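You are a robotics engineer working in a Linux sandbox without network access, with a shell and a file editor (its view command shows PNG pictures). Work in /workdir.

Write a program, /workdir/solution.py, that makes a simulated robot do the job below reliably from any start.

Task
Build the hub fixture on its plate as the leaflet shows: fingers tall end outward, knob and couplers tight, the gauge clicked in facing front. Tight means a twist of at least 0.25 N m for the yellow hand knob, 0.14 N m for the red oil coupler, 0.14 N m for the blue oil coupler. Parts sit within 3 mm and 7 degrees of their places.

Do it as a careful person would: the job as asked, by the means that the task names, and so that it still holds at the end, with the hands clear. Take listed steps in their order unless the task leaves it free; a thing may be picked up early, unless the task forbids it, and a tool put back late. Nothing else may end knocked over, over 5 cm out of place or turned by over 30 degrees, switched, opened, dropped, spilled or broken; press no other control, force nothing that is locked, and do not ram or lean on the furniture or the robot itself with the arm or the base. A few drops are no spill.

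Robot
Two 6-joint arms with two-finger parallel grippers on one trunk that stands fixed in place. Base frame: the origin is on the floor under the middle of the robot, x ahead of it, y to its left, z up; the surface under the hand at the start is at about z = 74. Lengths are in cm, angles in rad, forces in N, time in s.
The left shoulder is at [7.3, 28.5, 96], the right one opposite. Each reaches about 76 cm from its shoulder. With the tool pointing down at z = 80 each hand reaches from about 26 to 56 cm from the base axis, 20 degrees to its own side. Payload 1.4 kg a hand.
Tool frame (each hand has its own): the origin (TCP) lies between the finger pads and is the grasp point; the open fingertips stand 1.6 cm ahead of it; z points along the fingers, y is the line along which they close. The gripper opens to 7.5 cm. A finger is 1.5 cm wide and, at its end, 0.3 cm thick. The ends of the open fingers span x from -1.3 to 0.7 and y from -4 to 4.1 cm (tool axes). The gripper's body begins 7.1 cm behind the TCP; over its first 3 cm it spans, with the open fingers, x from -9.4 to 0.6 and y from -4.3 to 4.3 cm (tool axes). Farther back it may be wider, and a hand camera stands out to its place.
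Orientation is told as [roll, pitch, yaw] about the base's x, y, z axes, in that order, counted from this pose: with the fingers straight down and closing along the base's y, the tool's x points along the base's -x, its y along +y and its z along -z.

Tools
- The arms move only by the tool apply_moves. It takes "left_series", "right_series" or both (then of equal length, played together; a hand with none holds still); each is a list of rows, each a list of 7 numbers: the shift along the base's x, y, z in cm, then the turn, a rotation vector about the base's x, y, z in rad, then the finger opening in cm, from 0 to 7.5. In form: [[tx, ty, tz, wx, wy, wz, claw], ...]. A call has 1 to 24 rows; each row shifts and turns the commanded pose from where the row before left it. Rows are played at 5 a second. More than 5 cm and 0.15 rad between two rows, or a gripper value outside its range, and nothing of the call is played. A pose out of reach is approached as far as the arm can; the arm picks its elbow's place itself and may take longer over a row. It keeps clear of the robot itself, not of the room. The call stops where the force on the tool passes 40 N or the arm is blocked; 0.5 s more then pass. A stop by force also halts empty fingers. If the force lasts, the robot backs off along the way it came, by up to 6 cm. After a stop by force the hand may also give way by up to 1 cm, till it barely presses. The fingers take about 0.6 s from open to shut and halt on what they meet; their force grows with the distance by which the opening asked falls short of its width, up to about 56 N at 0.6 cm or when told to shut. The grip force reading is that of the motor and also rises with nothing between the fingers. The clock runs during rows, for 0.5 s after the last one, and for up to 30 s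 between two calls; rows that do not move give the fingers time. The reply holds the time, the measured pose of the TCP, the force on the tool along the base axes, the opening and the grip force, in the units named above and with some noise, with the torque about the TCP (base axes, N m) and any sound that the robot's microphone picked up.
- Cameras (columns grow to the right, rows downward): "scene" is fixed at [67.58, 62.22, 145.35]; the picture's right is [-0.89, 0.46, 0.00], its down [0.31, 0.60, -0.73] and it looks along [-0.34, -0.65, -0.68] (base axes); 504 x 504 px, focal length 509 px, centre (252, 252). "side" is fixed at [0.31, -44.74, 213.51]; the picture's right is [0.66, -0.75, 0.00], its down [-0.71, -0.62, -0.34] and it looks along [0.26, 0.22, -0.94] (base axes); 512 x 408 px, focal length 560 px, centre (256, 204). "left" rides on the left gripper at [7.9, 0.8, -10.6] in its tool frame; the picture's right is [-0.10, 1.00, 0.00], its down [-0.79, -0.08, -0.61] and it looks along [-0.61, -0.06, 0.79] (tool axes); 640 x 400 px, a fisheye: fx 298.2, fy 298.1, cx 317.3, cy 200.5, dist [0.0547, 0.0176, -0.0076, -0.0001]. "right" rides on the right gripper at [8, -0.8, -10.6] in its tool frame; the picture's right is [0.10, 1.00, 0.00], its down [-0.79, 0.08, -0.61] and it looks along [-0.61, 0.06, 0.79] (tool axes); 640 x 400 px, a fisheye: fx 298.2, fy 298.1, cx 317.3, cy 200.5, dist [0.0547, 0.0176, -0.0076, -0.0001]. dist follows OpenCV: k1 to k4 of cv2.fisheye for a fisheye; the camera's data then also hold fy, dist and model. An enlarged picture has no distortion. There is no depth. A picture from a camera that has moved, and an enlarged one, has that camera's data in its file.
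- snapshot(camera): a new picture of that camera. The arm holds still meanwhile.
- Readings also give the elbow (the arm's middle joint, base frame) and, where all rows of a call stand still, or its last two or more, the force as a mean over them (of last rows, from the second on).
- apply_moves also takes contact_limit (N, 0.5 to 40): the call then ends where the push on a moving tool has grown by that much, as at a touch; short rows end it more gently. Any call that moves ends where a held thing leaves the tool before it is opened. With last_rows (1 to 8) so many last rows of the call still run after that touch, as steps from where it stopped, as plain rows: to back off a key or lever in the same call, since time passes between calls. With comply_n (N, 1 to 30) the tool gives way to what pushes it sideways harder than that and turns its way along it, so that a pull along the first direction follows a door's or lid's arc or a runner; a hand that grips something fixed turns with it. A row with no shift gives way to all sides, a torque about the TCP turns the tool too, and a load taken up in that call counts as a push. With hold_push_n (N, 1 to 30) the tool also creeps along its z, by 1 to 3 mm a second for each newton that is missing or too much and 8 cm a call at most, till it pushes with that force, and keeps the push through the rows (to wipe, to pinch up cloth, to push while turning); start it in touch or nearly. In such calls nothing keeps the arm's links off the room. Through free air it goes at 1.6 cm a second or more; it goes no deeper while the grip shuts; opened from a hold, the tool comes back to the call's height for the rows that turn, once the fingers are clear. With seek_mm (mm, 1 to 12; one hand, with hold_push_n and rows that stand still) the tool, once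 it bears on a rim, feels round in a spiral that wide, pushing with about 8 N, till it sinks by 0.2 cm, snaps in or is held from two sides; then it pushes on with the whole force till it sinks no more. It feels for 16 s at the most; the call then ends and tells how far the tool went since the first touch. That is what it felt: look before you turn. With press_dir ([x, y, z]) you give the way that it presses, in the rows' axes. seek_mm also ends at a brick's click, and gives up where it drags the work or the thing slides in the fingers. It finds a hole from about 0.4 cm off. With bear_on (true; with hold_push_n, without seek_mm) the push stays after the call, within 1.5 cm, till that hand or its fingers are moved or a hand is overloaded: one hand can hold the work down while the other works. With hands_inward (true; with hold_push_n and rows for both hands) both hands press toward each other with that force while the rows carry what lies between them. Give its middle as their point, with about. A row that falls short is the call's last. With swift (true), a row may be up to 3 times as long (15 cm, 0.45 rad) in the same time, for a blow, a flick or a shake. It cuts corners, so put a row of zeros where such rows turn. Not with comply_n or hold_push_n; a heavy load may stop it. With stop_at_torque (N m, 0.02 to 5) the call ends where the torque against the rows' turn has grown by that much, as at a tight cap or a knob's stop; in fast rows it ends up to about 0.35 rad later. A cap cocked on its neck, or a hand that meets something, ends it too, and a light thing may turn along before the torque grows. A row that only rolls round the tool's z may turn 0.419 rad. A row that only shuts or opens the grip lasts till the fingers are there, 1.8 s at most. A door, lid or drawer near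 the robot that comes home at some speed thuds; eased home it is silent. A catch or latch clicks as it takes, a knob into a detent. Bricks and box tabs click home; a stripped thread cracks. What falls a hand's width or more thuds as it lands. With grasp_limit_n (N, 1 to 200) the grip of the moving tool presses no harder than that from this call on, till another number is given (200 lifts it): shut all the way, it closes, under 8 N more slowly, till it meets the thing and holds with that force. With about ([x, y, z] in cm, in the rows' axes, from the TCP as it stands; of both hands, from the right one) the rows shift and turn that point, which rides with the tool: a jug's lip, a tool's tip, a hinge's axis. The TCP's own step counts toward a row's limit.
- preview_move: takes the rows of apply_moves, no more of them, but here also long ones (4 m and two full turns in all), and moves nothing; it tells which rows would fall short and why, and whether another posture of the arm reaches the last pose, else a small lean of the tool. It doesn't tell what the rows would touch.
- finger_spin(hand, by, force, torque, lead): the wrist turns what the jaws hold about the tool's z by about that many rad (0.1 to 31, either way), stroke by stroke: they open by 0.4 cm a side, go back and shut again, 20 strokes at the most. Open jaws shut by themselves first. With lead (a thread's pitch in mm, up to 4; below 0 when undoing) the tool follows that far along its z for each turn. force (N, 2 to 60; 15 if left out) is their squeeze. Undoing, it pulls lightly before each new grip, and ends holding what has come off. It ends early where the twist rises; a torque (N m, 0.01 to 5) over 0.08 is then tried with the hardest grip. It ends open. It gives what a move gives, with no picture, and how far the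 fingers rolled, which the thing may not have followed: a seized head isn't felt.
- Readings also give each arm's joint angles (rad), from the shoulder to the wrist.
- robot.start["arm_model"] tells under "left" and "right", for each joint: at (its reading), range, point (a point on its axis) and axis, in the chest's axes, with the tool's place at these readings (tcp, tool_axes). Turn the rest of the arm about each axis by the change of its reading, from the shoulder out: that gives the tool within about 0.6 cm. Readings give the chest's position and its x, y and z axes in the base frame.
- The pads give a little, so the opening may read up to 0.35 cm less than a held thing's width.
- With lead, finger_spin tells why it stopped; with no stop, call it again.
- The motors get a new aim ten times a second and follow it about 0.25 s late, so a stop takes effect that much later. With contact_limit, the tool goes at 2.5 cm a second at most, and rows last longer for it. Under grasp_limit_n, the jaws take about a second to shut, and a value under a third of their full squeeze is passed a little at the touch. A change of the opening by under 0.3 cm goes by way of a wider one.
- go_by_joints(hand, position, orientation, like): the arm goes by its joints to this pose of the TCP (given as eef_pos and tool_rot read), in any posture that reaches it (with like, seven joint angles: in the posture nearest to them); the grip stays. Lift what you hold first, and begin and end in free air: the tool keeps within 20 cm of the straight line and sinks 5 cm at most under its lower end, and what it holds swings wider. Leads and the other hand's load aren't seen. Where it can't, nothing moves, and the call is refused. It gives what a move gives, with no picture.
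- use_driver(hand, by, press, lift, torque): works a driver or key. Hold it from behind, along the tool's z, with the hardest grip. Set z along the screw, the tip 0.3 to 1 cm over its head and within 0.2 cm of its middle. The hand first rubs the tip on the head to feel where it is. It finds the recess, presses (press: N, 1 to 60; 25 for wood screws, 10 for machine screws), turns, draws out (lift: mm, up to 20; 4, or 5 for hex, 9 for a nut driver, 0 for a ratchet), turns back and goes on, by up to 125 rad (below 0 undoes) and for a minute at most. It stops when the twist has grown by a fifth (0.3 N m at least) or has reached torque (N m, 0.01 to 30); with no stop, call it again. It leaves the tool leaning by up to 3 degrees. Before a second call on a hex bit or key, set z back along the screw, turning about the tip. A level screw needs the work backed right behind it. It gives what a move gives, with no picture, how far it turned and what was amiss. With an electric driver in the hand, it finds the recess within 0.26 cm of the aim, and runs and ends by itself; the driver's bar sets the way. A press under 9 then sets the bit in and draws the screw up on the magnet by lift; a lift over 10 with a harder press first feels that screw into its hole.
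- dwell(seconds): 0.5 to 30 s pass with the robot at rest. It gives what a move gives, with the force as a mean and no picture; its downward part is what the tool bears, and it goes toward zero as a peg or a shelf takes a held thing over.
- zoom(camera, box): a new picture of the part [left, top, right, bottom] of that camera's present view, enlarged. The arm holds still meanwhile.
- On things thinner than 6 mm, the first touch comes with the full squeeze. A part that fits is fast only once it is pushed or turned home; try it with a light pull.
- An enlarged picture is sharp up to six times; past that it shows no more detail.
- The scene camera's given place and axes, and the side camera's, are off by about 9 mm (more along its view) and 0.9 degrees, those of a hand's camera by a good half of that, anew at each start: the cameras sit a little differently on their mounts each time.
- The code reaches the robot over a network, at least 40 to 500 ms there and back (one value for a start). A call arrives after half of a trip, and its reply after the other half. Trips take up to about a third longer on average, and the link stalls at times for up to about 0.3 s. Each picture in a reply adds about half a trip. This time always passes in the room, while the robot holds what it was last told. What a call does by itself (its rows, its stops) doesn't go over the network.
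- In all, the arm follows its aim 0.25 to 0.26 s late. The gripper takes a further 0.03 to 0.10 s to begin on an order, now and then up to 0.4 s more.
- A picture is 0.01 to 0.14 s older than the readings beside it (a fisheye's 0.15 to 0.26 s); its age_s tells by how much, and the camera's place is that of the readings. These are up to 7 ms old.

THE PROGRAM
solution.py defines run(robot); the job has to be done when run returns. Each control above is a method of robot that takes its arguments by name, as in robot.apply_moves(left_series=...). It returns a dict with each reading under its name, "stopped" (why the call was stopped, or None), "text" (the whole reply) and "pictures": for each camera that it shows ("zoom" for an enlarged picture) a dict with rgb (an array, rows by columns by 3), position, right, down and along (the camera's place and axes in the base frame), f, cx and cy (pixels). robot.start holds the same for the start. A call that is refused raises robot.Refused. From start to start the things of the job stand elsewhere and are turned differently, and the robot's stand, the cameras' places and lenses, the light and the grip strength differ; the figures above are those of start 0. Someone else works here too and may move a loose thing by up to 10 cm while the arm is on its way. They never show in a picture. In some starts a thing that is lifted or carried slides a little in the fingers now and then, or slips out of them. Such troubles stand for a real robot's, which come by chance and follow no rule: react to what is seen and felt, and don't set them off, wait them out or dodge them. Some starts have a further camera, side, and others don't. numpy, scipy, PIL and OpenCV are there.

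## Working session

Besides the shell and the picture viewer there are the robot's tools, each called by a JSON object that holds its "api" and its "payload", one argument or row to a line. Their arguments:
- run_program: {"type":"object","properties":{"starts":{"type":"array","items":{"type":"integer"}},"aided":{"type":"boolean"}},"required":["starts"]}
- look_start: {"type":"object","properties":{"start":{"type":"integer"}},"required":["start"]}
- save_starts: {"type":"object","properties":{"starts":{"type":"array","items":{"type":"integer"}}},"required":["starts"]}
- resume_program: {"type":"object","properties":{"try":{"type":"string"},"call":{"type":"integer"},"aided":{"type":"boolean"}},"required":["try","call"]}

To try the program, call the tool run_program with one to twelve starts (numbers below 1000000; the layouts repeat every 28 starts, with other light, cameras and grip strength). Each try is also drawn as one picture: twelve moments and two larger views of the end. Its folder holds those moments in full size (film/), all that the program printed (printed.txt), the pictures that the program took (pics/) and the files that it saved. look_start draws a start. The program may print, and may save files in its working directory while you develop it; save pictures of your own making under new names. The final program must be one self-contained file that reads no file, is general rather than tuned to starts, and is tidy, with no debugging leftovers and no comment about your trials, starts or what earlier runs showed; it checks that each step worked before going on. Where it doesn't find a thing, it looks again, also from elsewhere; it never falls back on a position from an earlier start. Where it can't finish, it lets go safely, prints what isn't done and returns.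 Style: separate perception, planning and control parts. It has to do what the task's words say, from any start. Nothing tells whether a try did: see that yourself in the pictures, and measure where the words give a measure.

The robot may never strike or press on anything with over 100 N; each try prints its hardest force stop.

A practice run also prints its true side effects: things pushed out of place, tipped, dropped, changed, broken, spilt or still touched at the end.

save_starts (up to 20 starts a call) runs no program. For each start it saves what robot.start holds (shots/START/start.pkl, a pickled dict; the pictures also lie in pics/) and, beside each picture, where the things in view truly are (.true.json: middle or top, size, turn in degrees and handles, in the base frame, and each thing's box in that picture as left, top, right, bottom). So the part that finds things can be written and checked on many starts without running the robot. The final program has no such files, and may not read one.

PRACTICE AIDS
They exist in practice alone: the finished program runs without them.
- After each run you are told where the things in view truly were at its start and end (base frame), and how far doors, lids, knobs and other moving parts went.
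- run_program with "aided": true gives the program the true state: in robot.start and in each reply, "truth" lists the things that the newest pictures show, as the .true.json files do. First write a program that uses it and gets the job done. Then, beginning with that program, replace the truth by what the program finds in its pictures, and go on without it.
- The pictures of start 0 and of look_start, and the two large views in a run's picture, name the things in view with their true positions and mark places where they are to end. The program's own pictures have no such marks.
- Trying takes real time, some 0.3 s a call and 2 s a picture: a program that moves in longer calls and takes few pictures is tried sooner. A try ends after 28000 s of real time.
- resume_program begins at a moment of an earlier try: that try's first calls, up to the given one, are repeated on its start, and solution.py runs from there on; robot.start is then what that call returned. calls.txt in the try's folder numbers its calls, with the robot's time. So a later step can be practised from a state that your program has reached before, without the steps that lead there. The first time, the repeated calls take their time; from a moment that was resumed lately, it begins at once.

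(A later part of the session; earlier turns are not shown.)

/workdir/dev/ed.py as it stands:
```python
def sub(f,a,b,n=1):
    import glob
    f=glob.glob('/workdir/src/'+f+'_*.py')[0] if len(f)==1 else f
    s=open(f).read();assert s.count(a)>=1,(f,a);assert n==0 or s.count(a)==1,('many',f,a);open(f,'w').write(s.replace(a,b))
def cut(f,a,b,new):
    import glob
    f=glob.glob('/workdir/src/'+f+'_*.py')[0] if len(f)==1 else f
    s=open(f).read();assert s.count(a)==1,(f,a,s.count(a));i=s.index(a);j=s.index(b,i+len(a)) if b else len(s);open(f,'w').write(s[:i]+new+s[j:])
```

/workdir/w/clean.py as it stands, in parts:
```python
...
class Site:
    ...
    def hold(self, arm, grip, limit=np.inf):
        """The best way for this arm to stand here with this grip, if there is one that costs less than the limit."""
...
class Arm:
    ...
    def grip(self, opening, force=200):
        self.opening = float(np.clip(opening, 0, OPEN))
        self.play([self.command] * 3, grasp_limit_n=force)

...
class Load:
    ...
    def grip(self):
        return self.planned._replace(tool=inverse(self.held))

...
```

View /workdir/w/a.png

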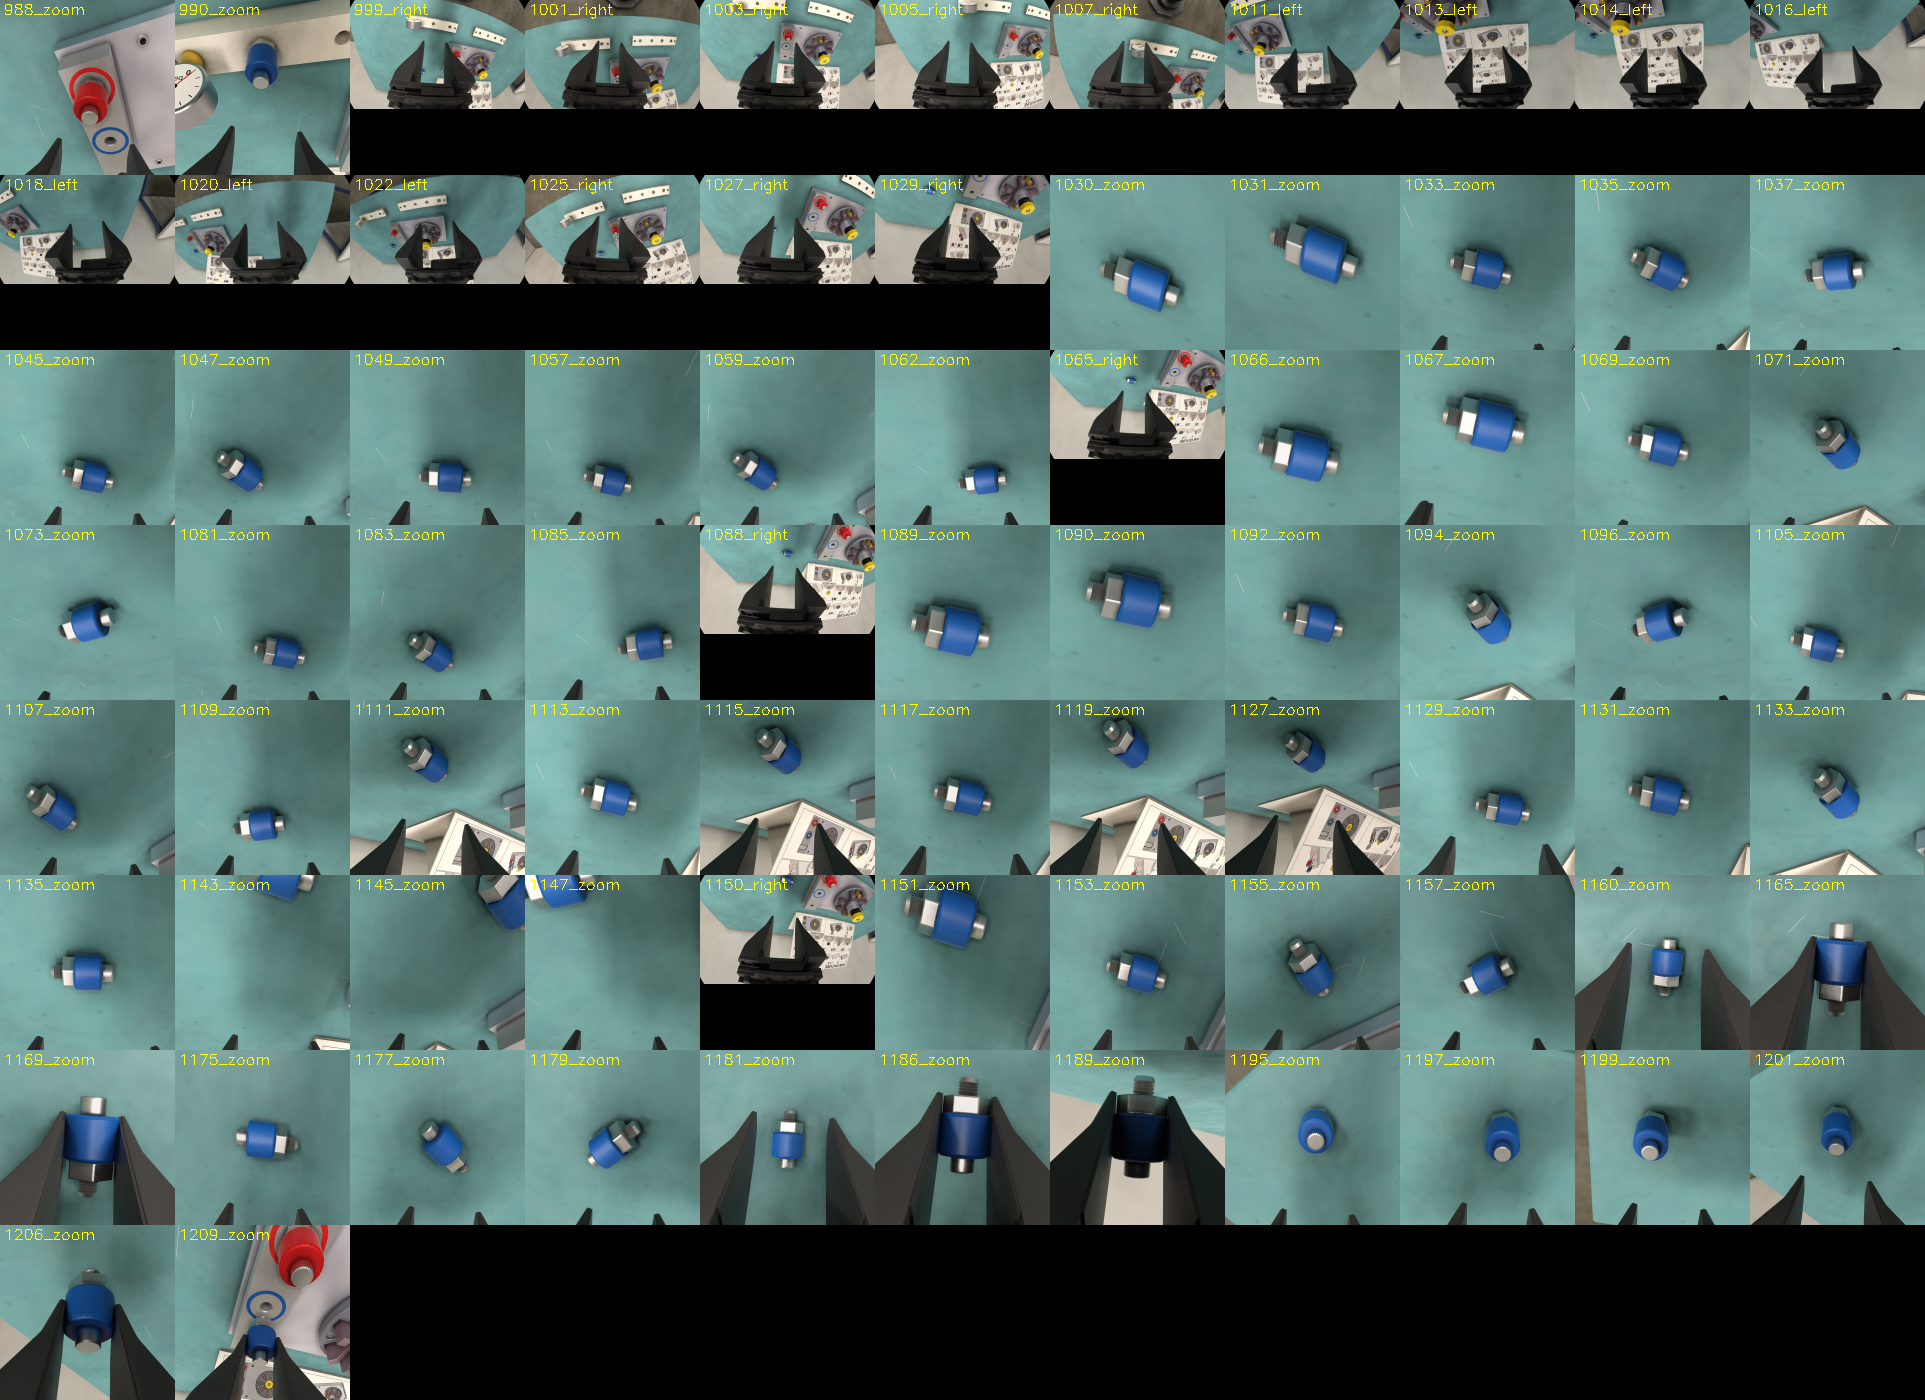

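```bash
cd /workdir && cmp solution.py w/final_v3.py && echo same; grep -n "def take" -A75 src/l_handling.py | head -150; grep -n "contextlib" src/*.py | head
```

```text
same
90:    def take(self, hold):
91-        """Grip a part. Gives False, with the hand still empty, if the part's place calls for a new plan."""
92-        arm, site, tool = hold.arm, hold.site, hold.frame @ hold.grip.tool
93-        part, kind, squared, way = site.part, site.kind, inverse(site.frame) @ hold.frame, site.way(tool)
94-        arm.opening = hold.opening
95-        self.travel(arm, arm.linkage.joints(shifted(tool, site.rise * way)))
96-        seen = self.refind(arm, part)
97-        tool = part.frame @ squared @ hold.grip.tool
98-        shift, swing = np.linalg.norm(twist_of(inverse(site.frame) @ part.frame).reshape(2, 3), axis=1)
99-        if seen is None or shift > 1.3 and not part.confirmed:
100-            part.blocked += [tool] if part.confirmed else []
101-            self.confirm(arm, part)
102-            return False
103-        part.confirmed = False
104-        if (shift > 1.3 or swing > 0.15 or arm.linkage.margin(arm.linkage.joints(tool)) < 0.02
105-                or site.room(arm.linkage, tool, hold.opening) < -site.leeway - 0.05):
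106-            return False
107-        tool = seen @ squared @ hold.grip.tool
108-        ray = unit(carry(seen, kind.middle) - arm.linkage.camera(arm.joints)[:3, 3])
109-        self.reach_round(arm, part, tool, way)
110-        arm.grip(0, kind.force)
111-        log("gripped", kind.name, arm.gap, arm.reply[arm.side + "_finger_force"])  #D
112-        held = inverse(arm.tool) @ seen @ squared
113-        held[1, 3] = inverse(hold.grip.tool)[1, 3]
114-        load = Load(part, hold, held, ray @ arm.tool[:3, :3])
115-        if not load.gripped:
116-            arm.grip(hold.opening, kind.force)
117-            part.blocked.append(tool)
118-            raise Trouble(f"the {kind.name} is not between the pads")
119-        self.load, arm.point, arm.lift = load, carry(held, kind.middle), kind.weight
120-        return True
121-
122-    def lift_off(self, site):
123-        """Raise the load from the site where it was gripped."""
124-        arm = self.load.arm
125-        way = site.way(arm.tool)
126-        raised = shifted(arm.tool, site.rise * way)
127-        arm.glide(shifted(arm.tool, 1.5 * way), raised, step=1.5)
128-        if (raised - arm.tool)[2, 3] > 0.5 * site.rise:
129-            raise Trouble(f"the {site.kind.name} does not come free")
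130-        self.sight_load()
131-
132-    @staticmethod
133-    def reach_round(arm, part, tool, way):
134-        """Lower the open fingers round a part; well below its top, they may stop short on what it rests on."""
135-        depth = part.high[2] - carry(tool, PAD)[:, 2].min()
136-        clear = max(1.0, depth + 0.5)
137-        arm.glide(shifted(tool, clear * way))
138-        arm.descend(tool, clear, step=0.6, way=way)
139-        for tries_left in (3, 2, 1, 0):
140-            miss = carry(arm.tool, TIP) - carry(tool, TIP)
141-            log("  at grasp", miss, turn_vector(arm.tool[:3, :3] @ tool[:3, :3].T) / DEG)  #D
142-            if not (tries_left and 0.2 < np.abs(miss).max() < 1.0) or tries_left < 3 and miss[2] > 0.4:
143-                break
144-            arm.follow([arm.linkage.joints(tool)])
145-        if np.linalg.norm(miss[:2]) > 0.38 or not -0.35 < miss[2] < np.clip(depth - 0.4, 0.45, 0.85):
146-            part.blocked.append(tool)
147-            raise Trouble(f"the fingers do not get round the {part.kind.name}")
148-
149-    def draw_out(self, part):
150-        """Press on a part with the shut fingertips and draw it toward open ground; gives whether there is a way to."""
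151-        drag = plan_drag(self.arms, self.scene, part, self.dragged)
152-        if not drag:
153-            return False
154-        arm = drag.arm
155-        log("== drag", part.kind.name, arm.side, part.middle, drag.way, math.acos(-drag.tool[2, 2]) / DEG)  #D
156-        self.dragged += [part.middle, part.middle + drag.way]
157-        self.travel(arm, arm.linkage.joints(shifted(drag.tool, HOVER * UP)))
158-        arm.grip(0, 15)
159-        try:
160-            arm.descend(drag.tool, 1.5, -0.2, free=False)
161-            log("  on top", (arm.tool - drag.tool)[:3, 3])  #D
162-            arm.point, arm.lift = TIP, -2.0
163-            arm.glide(*(shifted(drag.tool, share * drag.way - 0.2 * UP) for share in (0, 1)), step=0.4, free=False)
164-            log("  drawn", (arm.tool - drag.tool)[:3, 3], arm.reply[arm.side + "_ft_force"])  #D
165-        finally:
src/a_geometry.py:2:import contextlib
src/l_handling.py:257:        with contextlib.suppress(Stopped):
src/m_screwing.py:201:            with contextlib.suppress(Stopped):
src/m_screwing.py:317:        with contextlib.suppress(Trouble):
```

```bash
cd /workdir && grep -n "class Stopped" -B6 -A6 src/*.py; grep -n "    def grip" -A22 src/*.py; grep -n "    def play" -A30 src/*.py | head -60; grep -n "arm.grip(" src/*.py
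```

```text
src/i_arm.py-11-class Trouble(Exception):
src/i_arm.py-12-    """A step that cannot be done as planned; its gravity tells how much it speaks against trying again."""
src/i_arm.py-13-
src/i_arm.py-14-    gravity = 0
src/i_arm.py-15-
src/i_arm.py-16-
src/i_arm.py:17:class Stopped(Trouble):
src/i_arm.py-18-    """The robot has cut a call short."""
src/i_arm.py-19-
src/i_arm.py-20-
src/i_arm.py-21-class Misfit(Trouble):
src/i_arm.py-22-    """A part that is well in hand does not go into its seat."""
src/i_arm.py-23-
src/i_arm.py:143:    def grip(self, opening, force=200):
src/i_arm.py-144-        self.opening = float(np.clip(opening, 0, OPEN))
src/i_arm.py-145-        self.play([self.command] * 3, grasp_limit_n=force)
src/i_arm.py-146-
src/i_arm.py-147-    def _shoot(self, point, width):
src/i_arm.py-148-        if point is None:
src/i_arm.py-149-            return View(self.robot.snapshot(camera=self.side)["pictures"][self.side])
src/i_arm.py-150-        whole = self.lens
src/i_arm.py-151-        whole.frame = self.linkage.camera(self.joints)
src/i_arm.py-152-        size = np.array([whole.width, whole.height])
src/i_arm.py-153-        half = 0.5 * width * whole.focal[0] / np.linalg.norm(point - whole.frame[:3, 3])
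src/i_arm.py-154-        half = int(np.clip(half, 40, size.min() / 2))
src/i_arm.py-155-        centre = np.clip(whole.project(point), half, size - half).astype(int)
src/i_arm.py-156-        box = [*(centre - half).tolist(), *(centre + half).tolist()]
src/i_arm.py-157-        return View(self.robot.zoom(camera=self.side, box=box)["pictures"]["zoom"])
src/i_arm.py-158-
src/i_arm.py-159-    def look(self, point=None, width=10.0):
src/i_arm.py-160-        """A picture of the hand's camera, enlarged to about this width around the point if one is given.
src/i_arm.py-161-
src/i_arm.py-162-        A picture is older than its readings, so it is taken again if they show that the arm had not come to rest.
src/i_arm.py-163-        """
src/i_arm.py-164-        for _ in range(4):
src/i_arm.py-165-            view, before = self._shoot(point, width), self.tool
--
src/l_handling.py:14:    def grip(self):
src/l_handling.py-15-        return self.planned._replace(tool=inverse(self.held))
src/l_handling.py-16-
src/l_handling.py-17-    @property
src/l_handling.py-18-    def frame(self):
src/l_handling.py-19-        return self.arm.tool @ self.held
src/l_handling.py-20-
src/l_handling.py-21-    def tool_for(self, frame, height=0.0):
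src/l_handling.py-22-        return shifted(frame, height * UP) @ inverse(self.held)
src/l_handling.py-23-
src/l_handling.py-24-    @property
src/l_handling.py-25-    def offset(self):
src/l_handling.py-26-        return (self.frame - self.seat)[:3, 3]
src/l_handling.py-27-
src/l_handling.py-28-    @property
src/l_handling.py-29-    def height(self):
src/l_handling.py-30-        return self.offset[2]
src/l_handling.py-31-
src/l_handling.py-32-    @property
src/l_handling.py:33:    def gripped(self):
src/l_handling.py-34-        return -0.45 < self.arm.gap - self.width < 0.2
src/l_handling.py-35-
src/l_handling.py-36-
src/l_handling.py-37-class Handler(Workshop):
src/l_handling.py-38-    """Taking parts up and putting them down."""
src/l_handling.py-39-
src/l_handling.py-40-    def __init__(self, robot):
src/l_handling.py-41-        super().__init__(robot)
src/l_handling.py-42-        self.load, self.last_seen, self.dragged = None, None, []
src/l_handling.py-43-
src/l_handling.py-44-    def forget(self, part):
src/l_handling.py-45-        self.last_seen = part.middle
src/l_handling.py-46-        self.scene.parts.remove(part)
src/l_handling.py-47-
src/l_handling.py-48-    def adopt(self, part, match):
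src/l_handling.py-49-        """Take over how a loose part has been found to rest; one that is gone is forgotten."""
src/l_handling.py-50-        if not credible(match):
src/l_handling.py-51-            self.forget(part)
src/l_handling.py-52-            raise Trouble(f"the {part.kind.name} is not where it was")
src/l_handling.py-53-        part.move(match.frame)
src/l_handling.py-54-        part.confirmed = True
src/l_handling.py-55-
src/i_arm.py:78:    def play(self, commands, **options):
src/i_arm.py-79-        """Send joint commands as rows."""
src/i_arm.py-80-        pieces = [self._rows(start, end) for start, end in zip([self.command] + list(commands), commands)]
src/i_arm.py-81-        rows, aims = (sum(lists, []) for lists in zip(*pieces))
src/i_arm.py-82-        for first in range(0, len(rows), 24):
src/i_arm.py-83-            self._read(self.robot.apply_moves(**{self.side + "_series": rows[first:first + 24]}, **options))
src/i_arm.py-84-            self.command = aims[min(first + 24, len(rows)) - 1]
src/i_arm.py-85-            self.sounds += bool(self.reply.get("heard"))
src/i_arm.py-86-            if self.reply["stopped"]:
src/i_arm.py-87-                self.resume()
src/i_arm.py-88-                raise Stopped(self.reply["stopped"])
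src/i_arm.py-89-
src/i_arm.py-90-    def follow(self, path, free=True, **options):
src/i_arm.py-91-        """Go through the joint readings of the path; in free air the sag is learnt on the way."""
src/i_arm.py-92-        if min(map(self.linkage.margin, path)) < min(0.0, self.linkage.margin(self.joints)) - 0.03:
src/i_arm.py-93-            raise Trouble(f"a pose is out of the {self.side} arm's reach")
src/i_arm.py-94-        commands, last = [], self.joints
src/i_arm.py-95-        for joints in path:
src/i_arm.py-96-            self.heading = np.where(np.abs(joints - last) > 0.001, np.sign(joints - last), self.heading)
src/i_arm.py-97-            lead = self.linkage.give(joints, self.point, self.lift * UP) if self.lift else 0
src/i_arm.py-98-            commands.append(np.clip(joints + self.sag + lead + FRICTION_LAG * self.heading,
src/i_arm.py-99-                                    JOINT_LOW - (0, 0, 0.1, 0, 0, 0), JOINT_HIGH))
src/i_arm.py-100-            last = joints
src/i_arm.py-101-        self.play(commands + commands[-1:], **options)
src/i_arm.py-102-        if free and np.abs(last - self.joints).max() > 0.06:
src/i_arm.py-103-            log("  resume", last - self.joints)  #D
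src/i_arm.py-104-            self.command, self.heading = self.joints + self.sag, np.zeros(6)
src/i_arm.py-105-        elif free:
src/i_arm.py-106-            sag = self.sag + 0.6 * (last - self.joints)
src/i_arm.py-107-            self.sag = np.clip(sag, -0.04, 0.04)
src/i_arm.py-108-            self.command = self.command + self.sag - sag
src/l_handling.py:110:        arm.grip(0, kind.force)
src/l_handling.py:116:            arm.grip(hold.opening, kind.force)
src/l_handling.py:158:        arm.grip(0, 15)
src/l_handling.py:169:            arm.grip(OPEN / 2)
src/l_handling.py:209:        arm.grip(opening, load.kind.force)
src/l_handling.py:250:            arm.grip(min(OPEN, load.width + 1.0))
src/l_handling.py:256:        arm.grip(0, load.kind.force)
src/l_handling.py:261:        arm.grip(min(OPEN, load.width + 1.0))
src/m_screwing.py:55:        self.arm.grip(self.opening)
src/m_screwing.py:57:        self.arm.grip(0)
src/m_screwing.py:261:        load.arm.grip(wrench.opening)
```

```bash
cd /workdir && cat src/n_*.py | grep -v "#D"
```

```text
PATIENCE = 6
FAULTS = (Trouble, ArithmeticError, LookupError, ValueError)


class Builder(Fitter):
    """Goes through the leaflet's steps in their order."""

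    def __init__(self, robot):
        super().__init__(robot)
        self.vetted = {}

    def due(self, kind):
        """The loose parts of a kind; if some have strayed onto the fixture, only those."""
        loose = self.scene.loose(kind)
        return [part for part in loose if np.linalg.norm((part.frame - self.scene.plate)[:2, 3]) < 8] or loose

    def plan(self, kind):
        """The next move: one for a part of this kind, unless a later part must first be put within reach."""
        scene = self.scene
        for part in scene.parts:
            if (not part.fitted and part.kind is not kind and len(part.failed) + len(part.blocked) < 3
                    and np.linalg.norm(part.middle - self.vetted.get(part, 0)) > 1.5):
                move = plan_rescue(self.arms, scene, part)
                if move.take:
                    return move
                self.vetted[part] = part.middle
        for bold, seat in itertools.product((False, True), scene.open_seats(kind)):
            move = plan_move(self.arms, self.due(kind), Site(scene, kind, seat, seat=True, bold=bold), bold)
            if move.take:
                return move
        return NO_MOVE

    def unjam(self, kind):
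        """No move is known for the parts that are due: look at one of them anew, or else draw one out."""
        for part in self.due(kind):
            if not part.confirmed:
                return self.reconsider(self.busy, part)
            free = stands(part.frame) and Site(self.scene, kind, part.frame, part=part, bold=True).holds(self.arms)
            if not free and self.draw_out(part):
                return
        for part in self.scene.loose(kind):
            self.forget(part)
        raise Hopeless(f"no way is found to bring a {kind.name} to its place")

    def carry_out(self, move):
        """Take a part and leave it on the table or in its seat."""
        arm, part, leave = move.take.arm, move.take.site.part, move.leave
        if not self.take(move.take) or self.screw_on():
            return
        self.lift_off(move.take.site)
        if np.linalg.norm((self.load.grip.tool - leave.grip.tool)[:3], axis=0).max() > 0.3:
            leave.site.skip.append(part)
            leave = leave.site.hold(arm, self.load.grip) or leave
        if not leave.site.seat:
            self.set_down(leave)
        elif part.kind in TIGHT:
            self.screw_in(leave)
        else:
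            self.insert(leave)

    def advance(self, kind):
        """Make one move toward fitting the parts of this kind."""
        if not self.scene.loose(kind):
            self.search()
            if not self.scene.loose(kind):
                raise Hopeless(f"no {kind.name} is to be found")
        move = self.plan(kind)
        if not move.take:
            return self.unjam(kind)
        try:
            self.carry_out(move)
        except Trouble:
            move.take.site.part.failed.append(move.take.grip.tool)
            raise
        if kind is FINGER and not self.scene.open_seats(kind):
            self.review(kind)

    def step(self, kind):
        """Fit all parts of a kind, getting over troubles and failed computations as long as there is hope."""
        troubled, setbacks = False, collections.Counter()
        for _ in range(18 + 4 * COUNTS[kind]):
            left = len(self.scene.open_seats(kind))
            try:
                if troubled:
                    self.recover()
                troubled = False
                if not self.scene.open_seats(kind) or setbacks[left] >= PATIENCE:
                    break
                self.advance(kind)
            except FAULTS as trouble:
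                print(f"{kind.name}: {trouble}")
                troubled = True
                setbacks[left] += getattr(trouble, "gravity", 1)
        if self.scene.open_seats(kind):
            raise Trouble(f"giving up on the {kind.name}")

    def build(self):
        self.survey()
        for kind in SEATS:
            self.step(kind)

    def withdraw(self):
        """Leave nothing in the hands and take both arms away from the work."""
        if self.load:
            self.last_seen = None
            self.recover()
        for arm in sorted(self.arms, key=lambda arm: arm is not self.busy):
            self.park(arm)

    def undone(self):
        if "plate" not in self.scene.fixed:
            return [kind.name for kind in SEATS]
        return [f"{len(self.scene.open_seats(kind))} x {kind.name}" for kind in SEATS if self.scene.open_seats(kind)]


def run(robot):
    builder = Builder(robot)
    for stage in (builder.build, builder.withdraw):
        try:
            stage()
        except (*FAULTS, robot.Refused) as trouble:
            print(trouble)
    undone = builder.undone()
    print("not done: " + ", ".join(undone) if undone else "the fixture is built")
```

```bash
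cd /workdir && d=$(ls -d tries/*064*212* runs/*064*212* 2>/dev/null); echo $d; ls -d */ | head -20; ls -t runs 2>/dev/null | head -14
```

```text
runs/064_start212
__pycache__/
dev/
pics/
runs/
shots/
src/
start0/
w/
064_start215
064_start213
064_start205
064_start208
064_start209
064_start207
064_start206
064_start212
064_start216
064_start211
064_start214
064_start210
061_start202
061_start196
```

```bash
cd /workdir && cat runs/064_start212/printed.txt | head -40; grep -n -i "stop" runs/064_start212/calls.txt | head -20; ls runs/064_start212 | head
```

```text
spring: stopped in row 9 (right hand): the force on the tool passed its limit at 40 N (the readings are from after the stop); the commanded pose is now the measured one
spring: stopped in row 1 (right hand): the force on the tool passed its limit at 40 N (the readings are from after the stop); the commanded pose is now the measured one
spring: the spring is not where it was
spring: no spring is to be found
spring: no spring is to be found
spring: no spring is to be found
giving up on the spring
not done: 1 x spring, 1 x collet, 1 x cone, 1 x knob, 1 x red coupler, 1 x blue coupler, 1 x gauge
calls.txt
film
film.png
pics
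printed.txt
solution.py
```

```bash
cd /workdir && sed -n 170,330p src/l_handling.py | grep -v "#D"
```

```text
        self.reconsider(arm, part)
        return True

    def sight_load(self, view=None):
        """See how the load sits in the hand."""
        load = self.load
        view = view or load.arm.look(carry(load.frame, load.kind.middle), max(8, 2.8 * load.kind.radius))
        tool = view.linkage.tool(view.joints)
        fit = fit_held(view, load.kind, load.taken, load.ray, self.scene.screens(view, carry(tool, TIP), [load.part]))
        unscreened = len(seen_edges(view, load.kind.shape, inverse(view.frame) @ fit.frame)[0])
        in_sight = fit.count >= max(25, 0.55 * unscreened)
        if in_sight and fit.support > 0.45:
            load.held = inverse(tool) @ fit.frame
            if np.linalg.norm((load.held - load.taken)[:3, 3]) > 0.15:
                load.taken = load.held
        load.part.move(tool @ load.held)
        if not load.gripped or in_sight and fit.support < 0.3:
            raise Trouble(f"the {load.kind.name} is not in the hand as it should be")

    def bring(self, frame, height):
        """Carry the load to this height above a pose."""
        load, linkage = self.load, self.load.arm.linkage
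        if (min(linkage.margin(linkage.joints(load.tool_for(frame, rise))) for rise in (0, height)) < 0
                or posture_room(self.scene, linkage, linkage.joints(load.tool_for(frame)), load.width,
                                skip=[load.part], enough=0) < -0.3):
            raise Trouble(f"the {load.kind.name} cannot be put there as it is held")
        self.travel(load.arm, linkage.joints(load.tool_for(frame, height + 1.2)),
                    carry(load.held, load.kind.skin), [load.part])
        load.arm.descend(load.tool_for(frame, height), 1.2)
        load.part.move(load.frame)

    def release(self, opening, rise):
        """Stop pushing, let go and rise clear."""
        load, arm = self.load, self.load.arm
        arm.lift = 0.0
        arm.follow([arm.joints], free=False)
        load.part.move(load.frame)
        arm.grip(opening, load.kind.force)
        self.load = None
        arm.rise(rise)

    def set_down(self, hold):
        """Let the load settle on the table from this pose."""
        load, frame = self.load, hold.frame
        self.bring(frame, 1.5)
        self.sight_load()
        load.arm.descend(load.tool_for(frame), 1.5, -0.5, free=False)
        self.release(hold.opening, HOVER)
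        load.part.move(load.kind.settled(load.part.frame, TABLE_Z))
        load.part.landings.append(load.part.middle)
        if load.part.failed or not (stands(load.source) and lean_of(frame) < 3 * DEG):
            self.reconsider(load.arm, load.part)

    def put_aside(self):
        """Put the load on a free spot of the table, as upright as can be."""
        load, best = self.load, None
        for site in landings(self.scene, load.part, load.arm, load.grip.across):
            best = site.hold(load.arm, load.grip, best.cost if best else np.inf) or best
        if not best:
            raise Trouble(f"there is no place to put the {load.kind.name} down")
        self.set_down(best)

    def abandon(self):
        """Give up a load that is gone or hangs in an unknown way: let go of what is left low over the table."""
        load, arm = self.load, self.load.arm
        self.load, arm.lift = None, 0.0
        load.part.move(load.frame)
        self.forget(load.part)
        holding = arm.gap > EMPTY and not arm.opening
        try:
            for spot in handy_spots(self.scene, load.part, [arm], arm.tool[:3, 3], 1) if holding else ():
                heading = math.atan2(*(spot - arm.linkage.shoulder)[1::-1])
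                low = pad_on(spot + 0.6 * load.kind.height * UP, heading, 15 * DEG)
                self.last_seen = spot
                self.travel(arm, arm.linkage.joints(shifted(low, HOVER * UP)))
                arm.glide(low, step=1.0, free=False)
        finally:
            arm.grip(min(OPEN, load.width + 1.0))

    def pull_free(self):
        """Raise the load clear of the fixture; gives whether it comes along. One that is held fast is let go."""
        load, arm = self.load, self.load.arm
        arm.lift = load.kind.weight
        arm.grip(0, load.kind.force)
        with contextlib.suppress(Stopped):
            if arm.gap < EMPTY or arm.rise(self.clearance(load)) and self.scene.spitted(load.frame) < 1.5:
                return load.gripped
        arm.follow([arm.joints], free=False)
        arm.grip(min(OPEN, load.width + 1.0))
        return False

    def recover(self):
        """After trouble: get the hand clear, put down what it still holds, and look for what has gone astray."""
        try:
            if self.load and self.pull_free():
                self.sight_load()
                self.put_aside()
        except Trouble as trouble:
            print(trouble)
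        if self.load:
            self.abandon()
        if self.busy:
            self.busy.rise(max(2.0, TABLE_Z + 14 - self.busy.tool[2, 3]))
        near, self.last_seen = self.last_seen, None
        if near is not None:
            self.search(near)

    def clearance(self, load):
        """How far the load must rise to come free of the fixture."""
        return max(2.5, self.scene.spitted(load.frame))
```

```bash
cd /workdir && python - <<'E'
exec(open('dev/ed.py').read())
sub('l','''        arm.grip(0, kind.force)
        log("gripped"''','''        with contextlib.suppress(Stopped):
            arm.grip(0, kind.force)
        log("gripped"''')
sub('l','''        if not load.gripped:
            arm.grip(hold.opening, kind.force)
            part.blocked.append(tool)
''','''        if arm.reply["stopped"] or not load.gripped:
            part.blocked.append(tool)
            arm.grip(hold.opening, kind.force)
''')
E
python dev/clean.py; diff solution.py w/final_v3.py; python -c "import solution"
```

```text
2933 lines; longest [(120, 1434), (120, 1770), (120, 1819), (120, 2076), (120, 2652)] over 120: 0
unused local box 192 z0
unused local box 192 z1
unused local lathe 196 angles
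unused local hand_shape 281 gap
unused local hand_shape 281 sign
unused local genexpr 299 y
unused local genexpr 335 y
unused local genexpr 367 y
unused local face 469 half
unused local face 469 sign
unused local limbs 596 upper
unused local limbs 596 fore
unused local limbs 596 link
unused local give 604 here
unused local calibrate 648 moved
unused local cover 743 to_camera
unused local screened 801 to_camera
unused local edge_slopes 851 normals
unused local edge_slopes 851 placed
unused local agreed 892 apart
unused local filling 900 paint
unused local filling 900 shifts
unused local filling 900 lengths
unused local things 993 skip
unused local open_seats 1011 taken
unused local loose 1039 kind
unused local screens 1061 width
unused local screens 1061 line
unused local reaches_for 1140 view
unused local reaches_for 1140 point
unused local reaches_for 1140 distance
unused local stem_evidence 1174 yellow
unused local fit_resting 1199 others
unused local lookalikes 1221 vivid
unused local match_tumbled 1292 skip
unused local nudged 1310 middle
unused local nudged 1310 axis
unused local fitted 1316 swing
unused local fitted 1316 off
unused local rests_at 1363 level
unused local strange_patches 1406 area
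unused local pad_on 1543 x
unused local pad_on 1543 level
unused local __init__ 1604 pivot
unused local genexpr 1741 arm
unused local plan_move 1787 bold
unused local descend 1972 above
unused local swing 2527 push
unused local stir 2638 aim
unused local stir 2638 radius
unused local stir 2638 spin
unused local review 2802 kind
unused globals ['POCKET_MIDDLE']
attrs only stored []
suspicious ['self._tone = cv2.GaussianBlur(np.log(self.rgb.astype(np.float32) + 24), (0, 0), ', 'red, green, blue = cv2.split(cv2.GaussianBlur(np.log(self.rgb.astype(np.float32)']
2330,2331c2330
<         with contextlib.suppress(Stopped):
<             arm.grip(0, kind.force)
---
>         arm.grip(0, kind.force)
2335,2336c2334
<         if arm.reply["stopped"] or not load.gripped:
<             part.blocked.append(tool)
---
>         if not load.gripped:
2337a2336
>             part.blocked.append(tool)
```

```bash
cd /workdir && cp solution.py w/final_v4.py && rm -rf w/src_ctx19 && cp -r src w/src_ctx19
```

```text
(no output)
```

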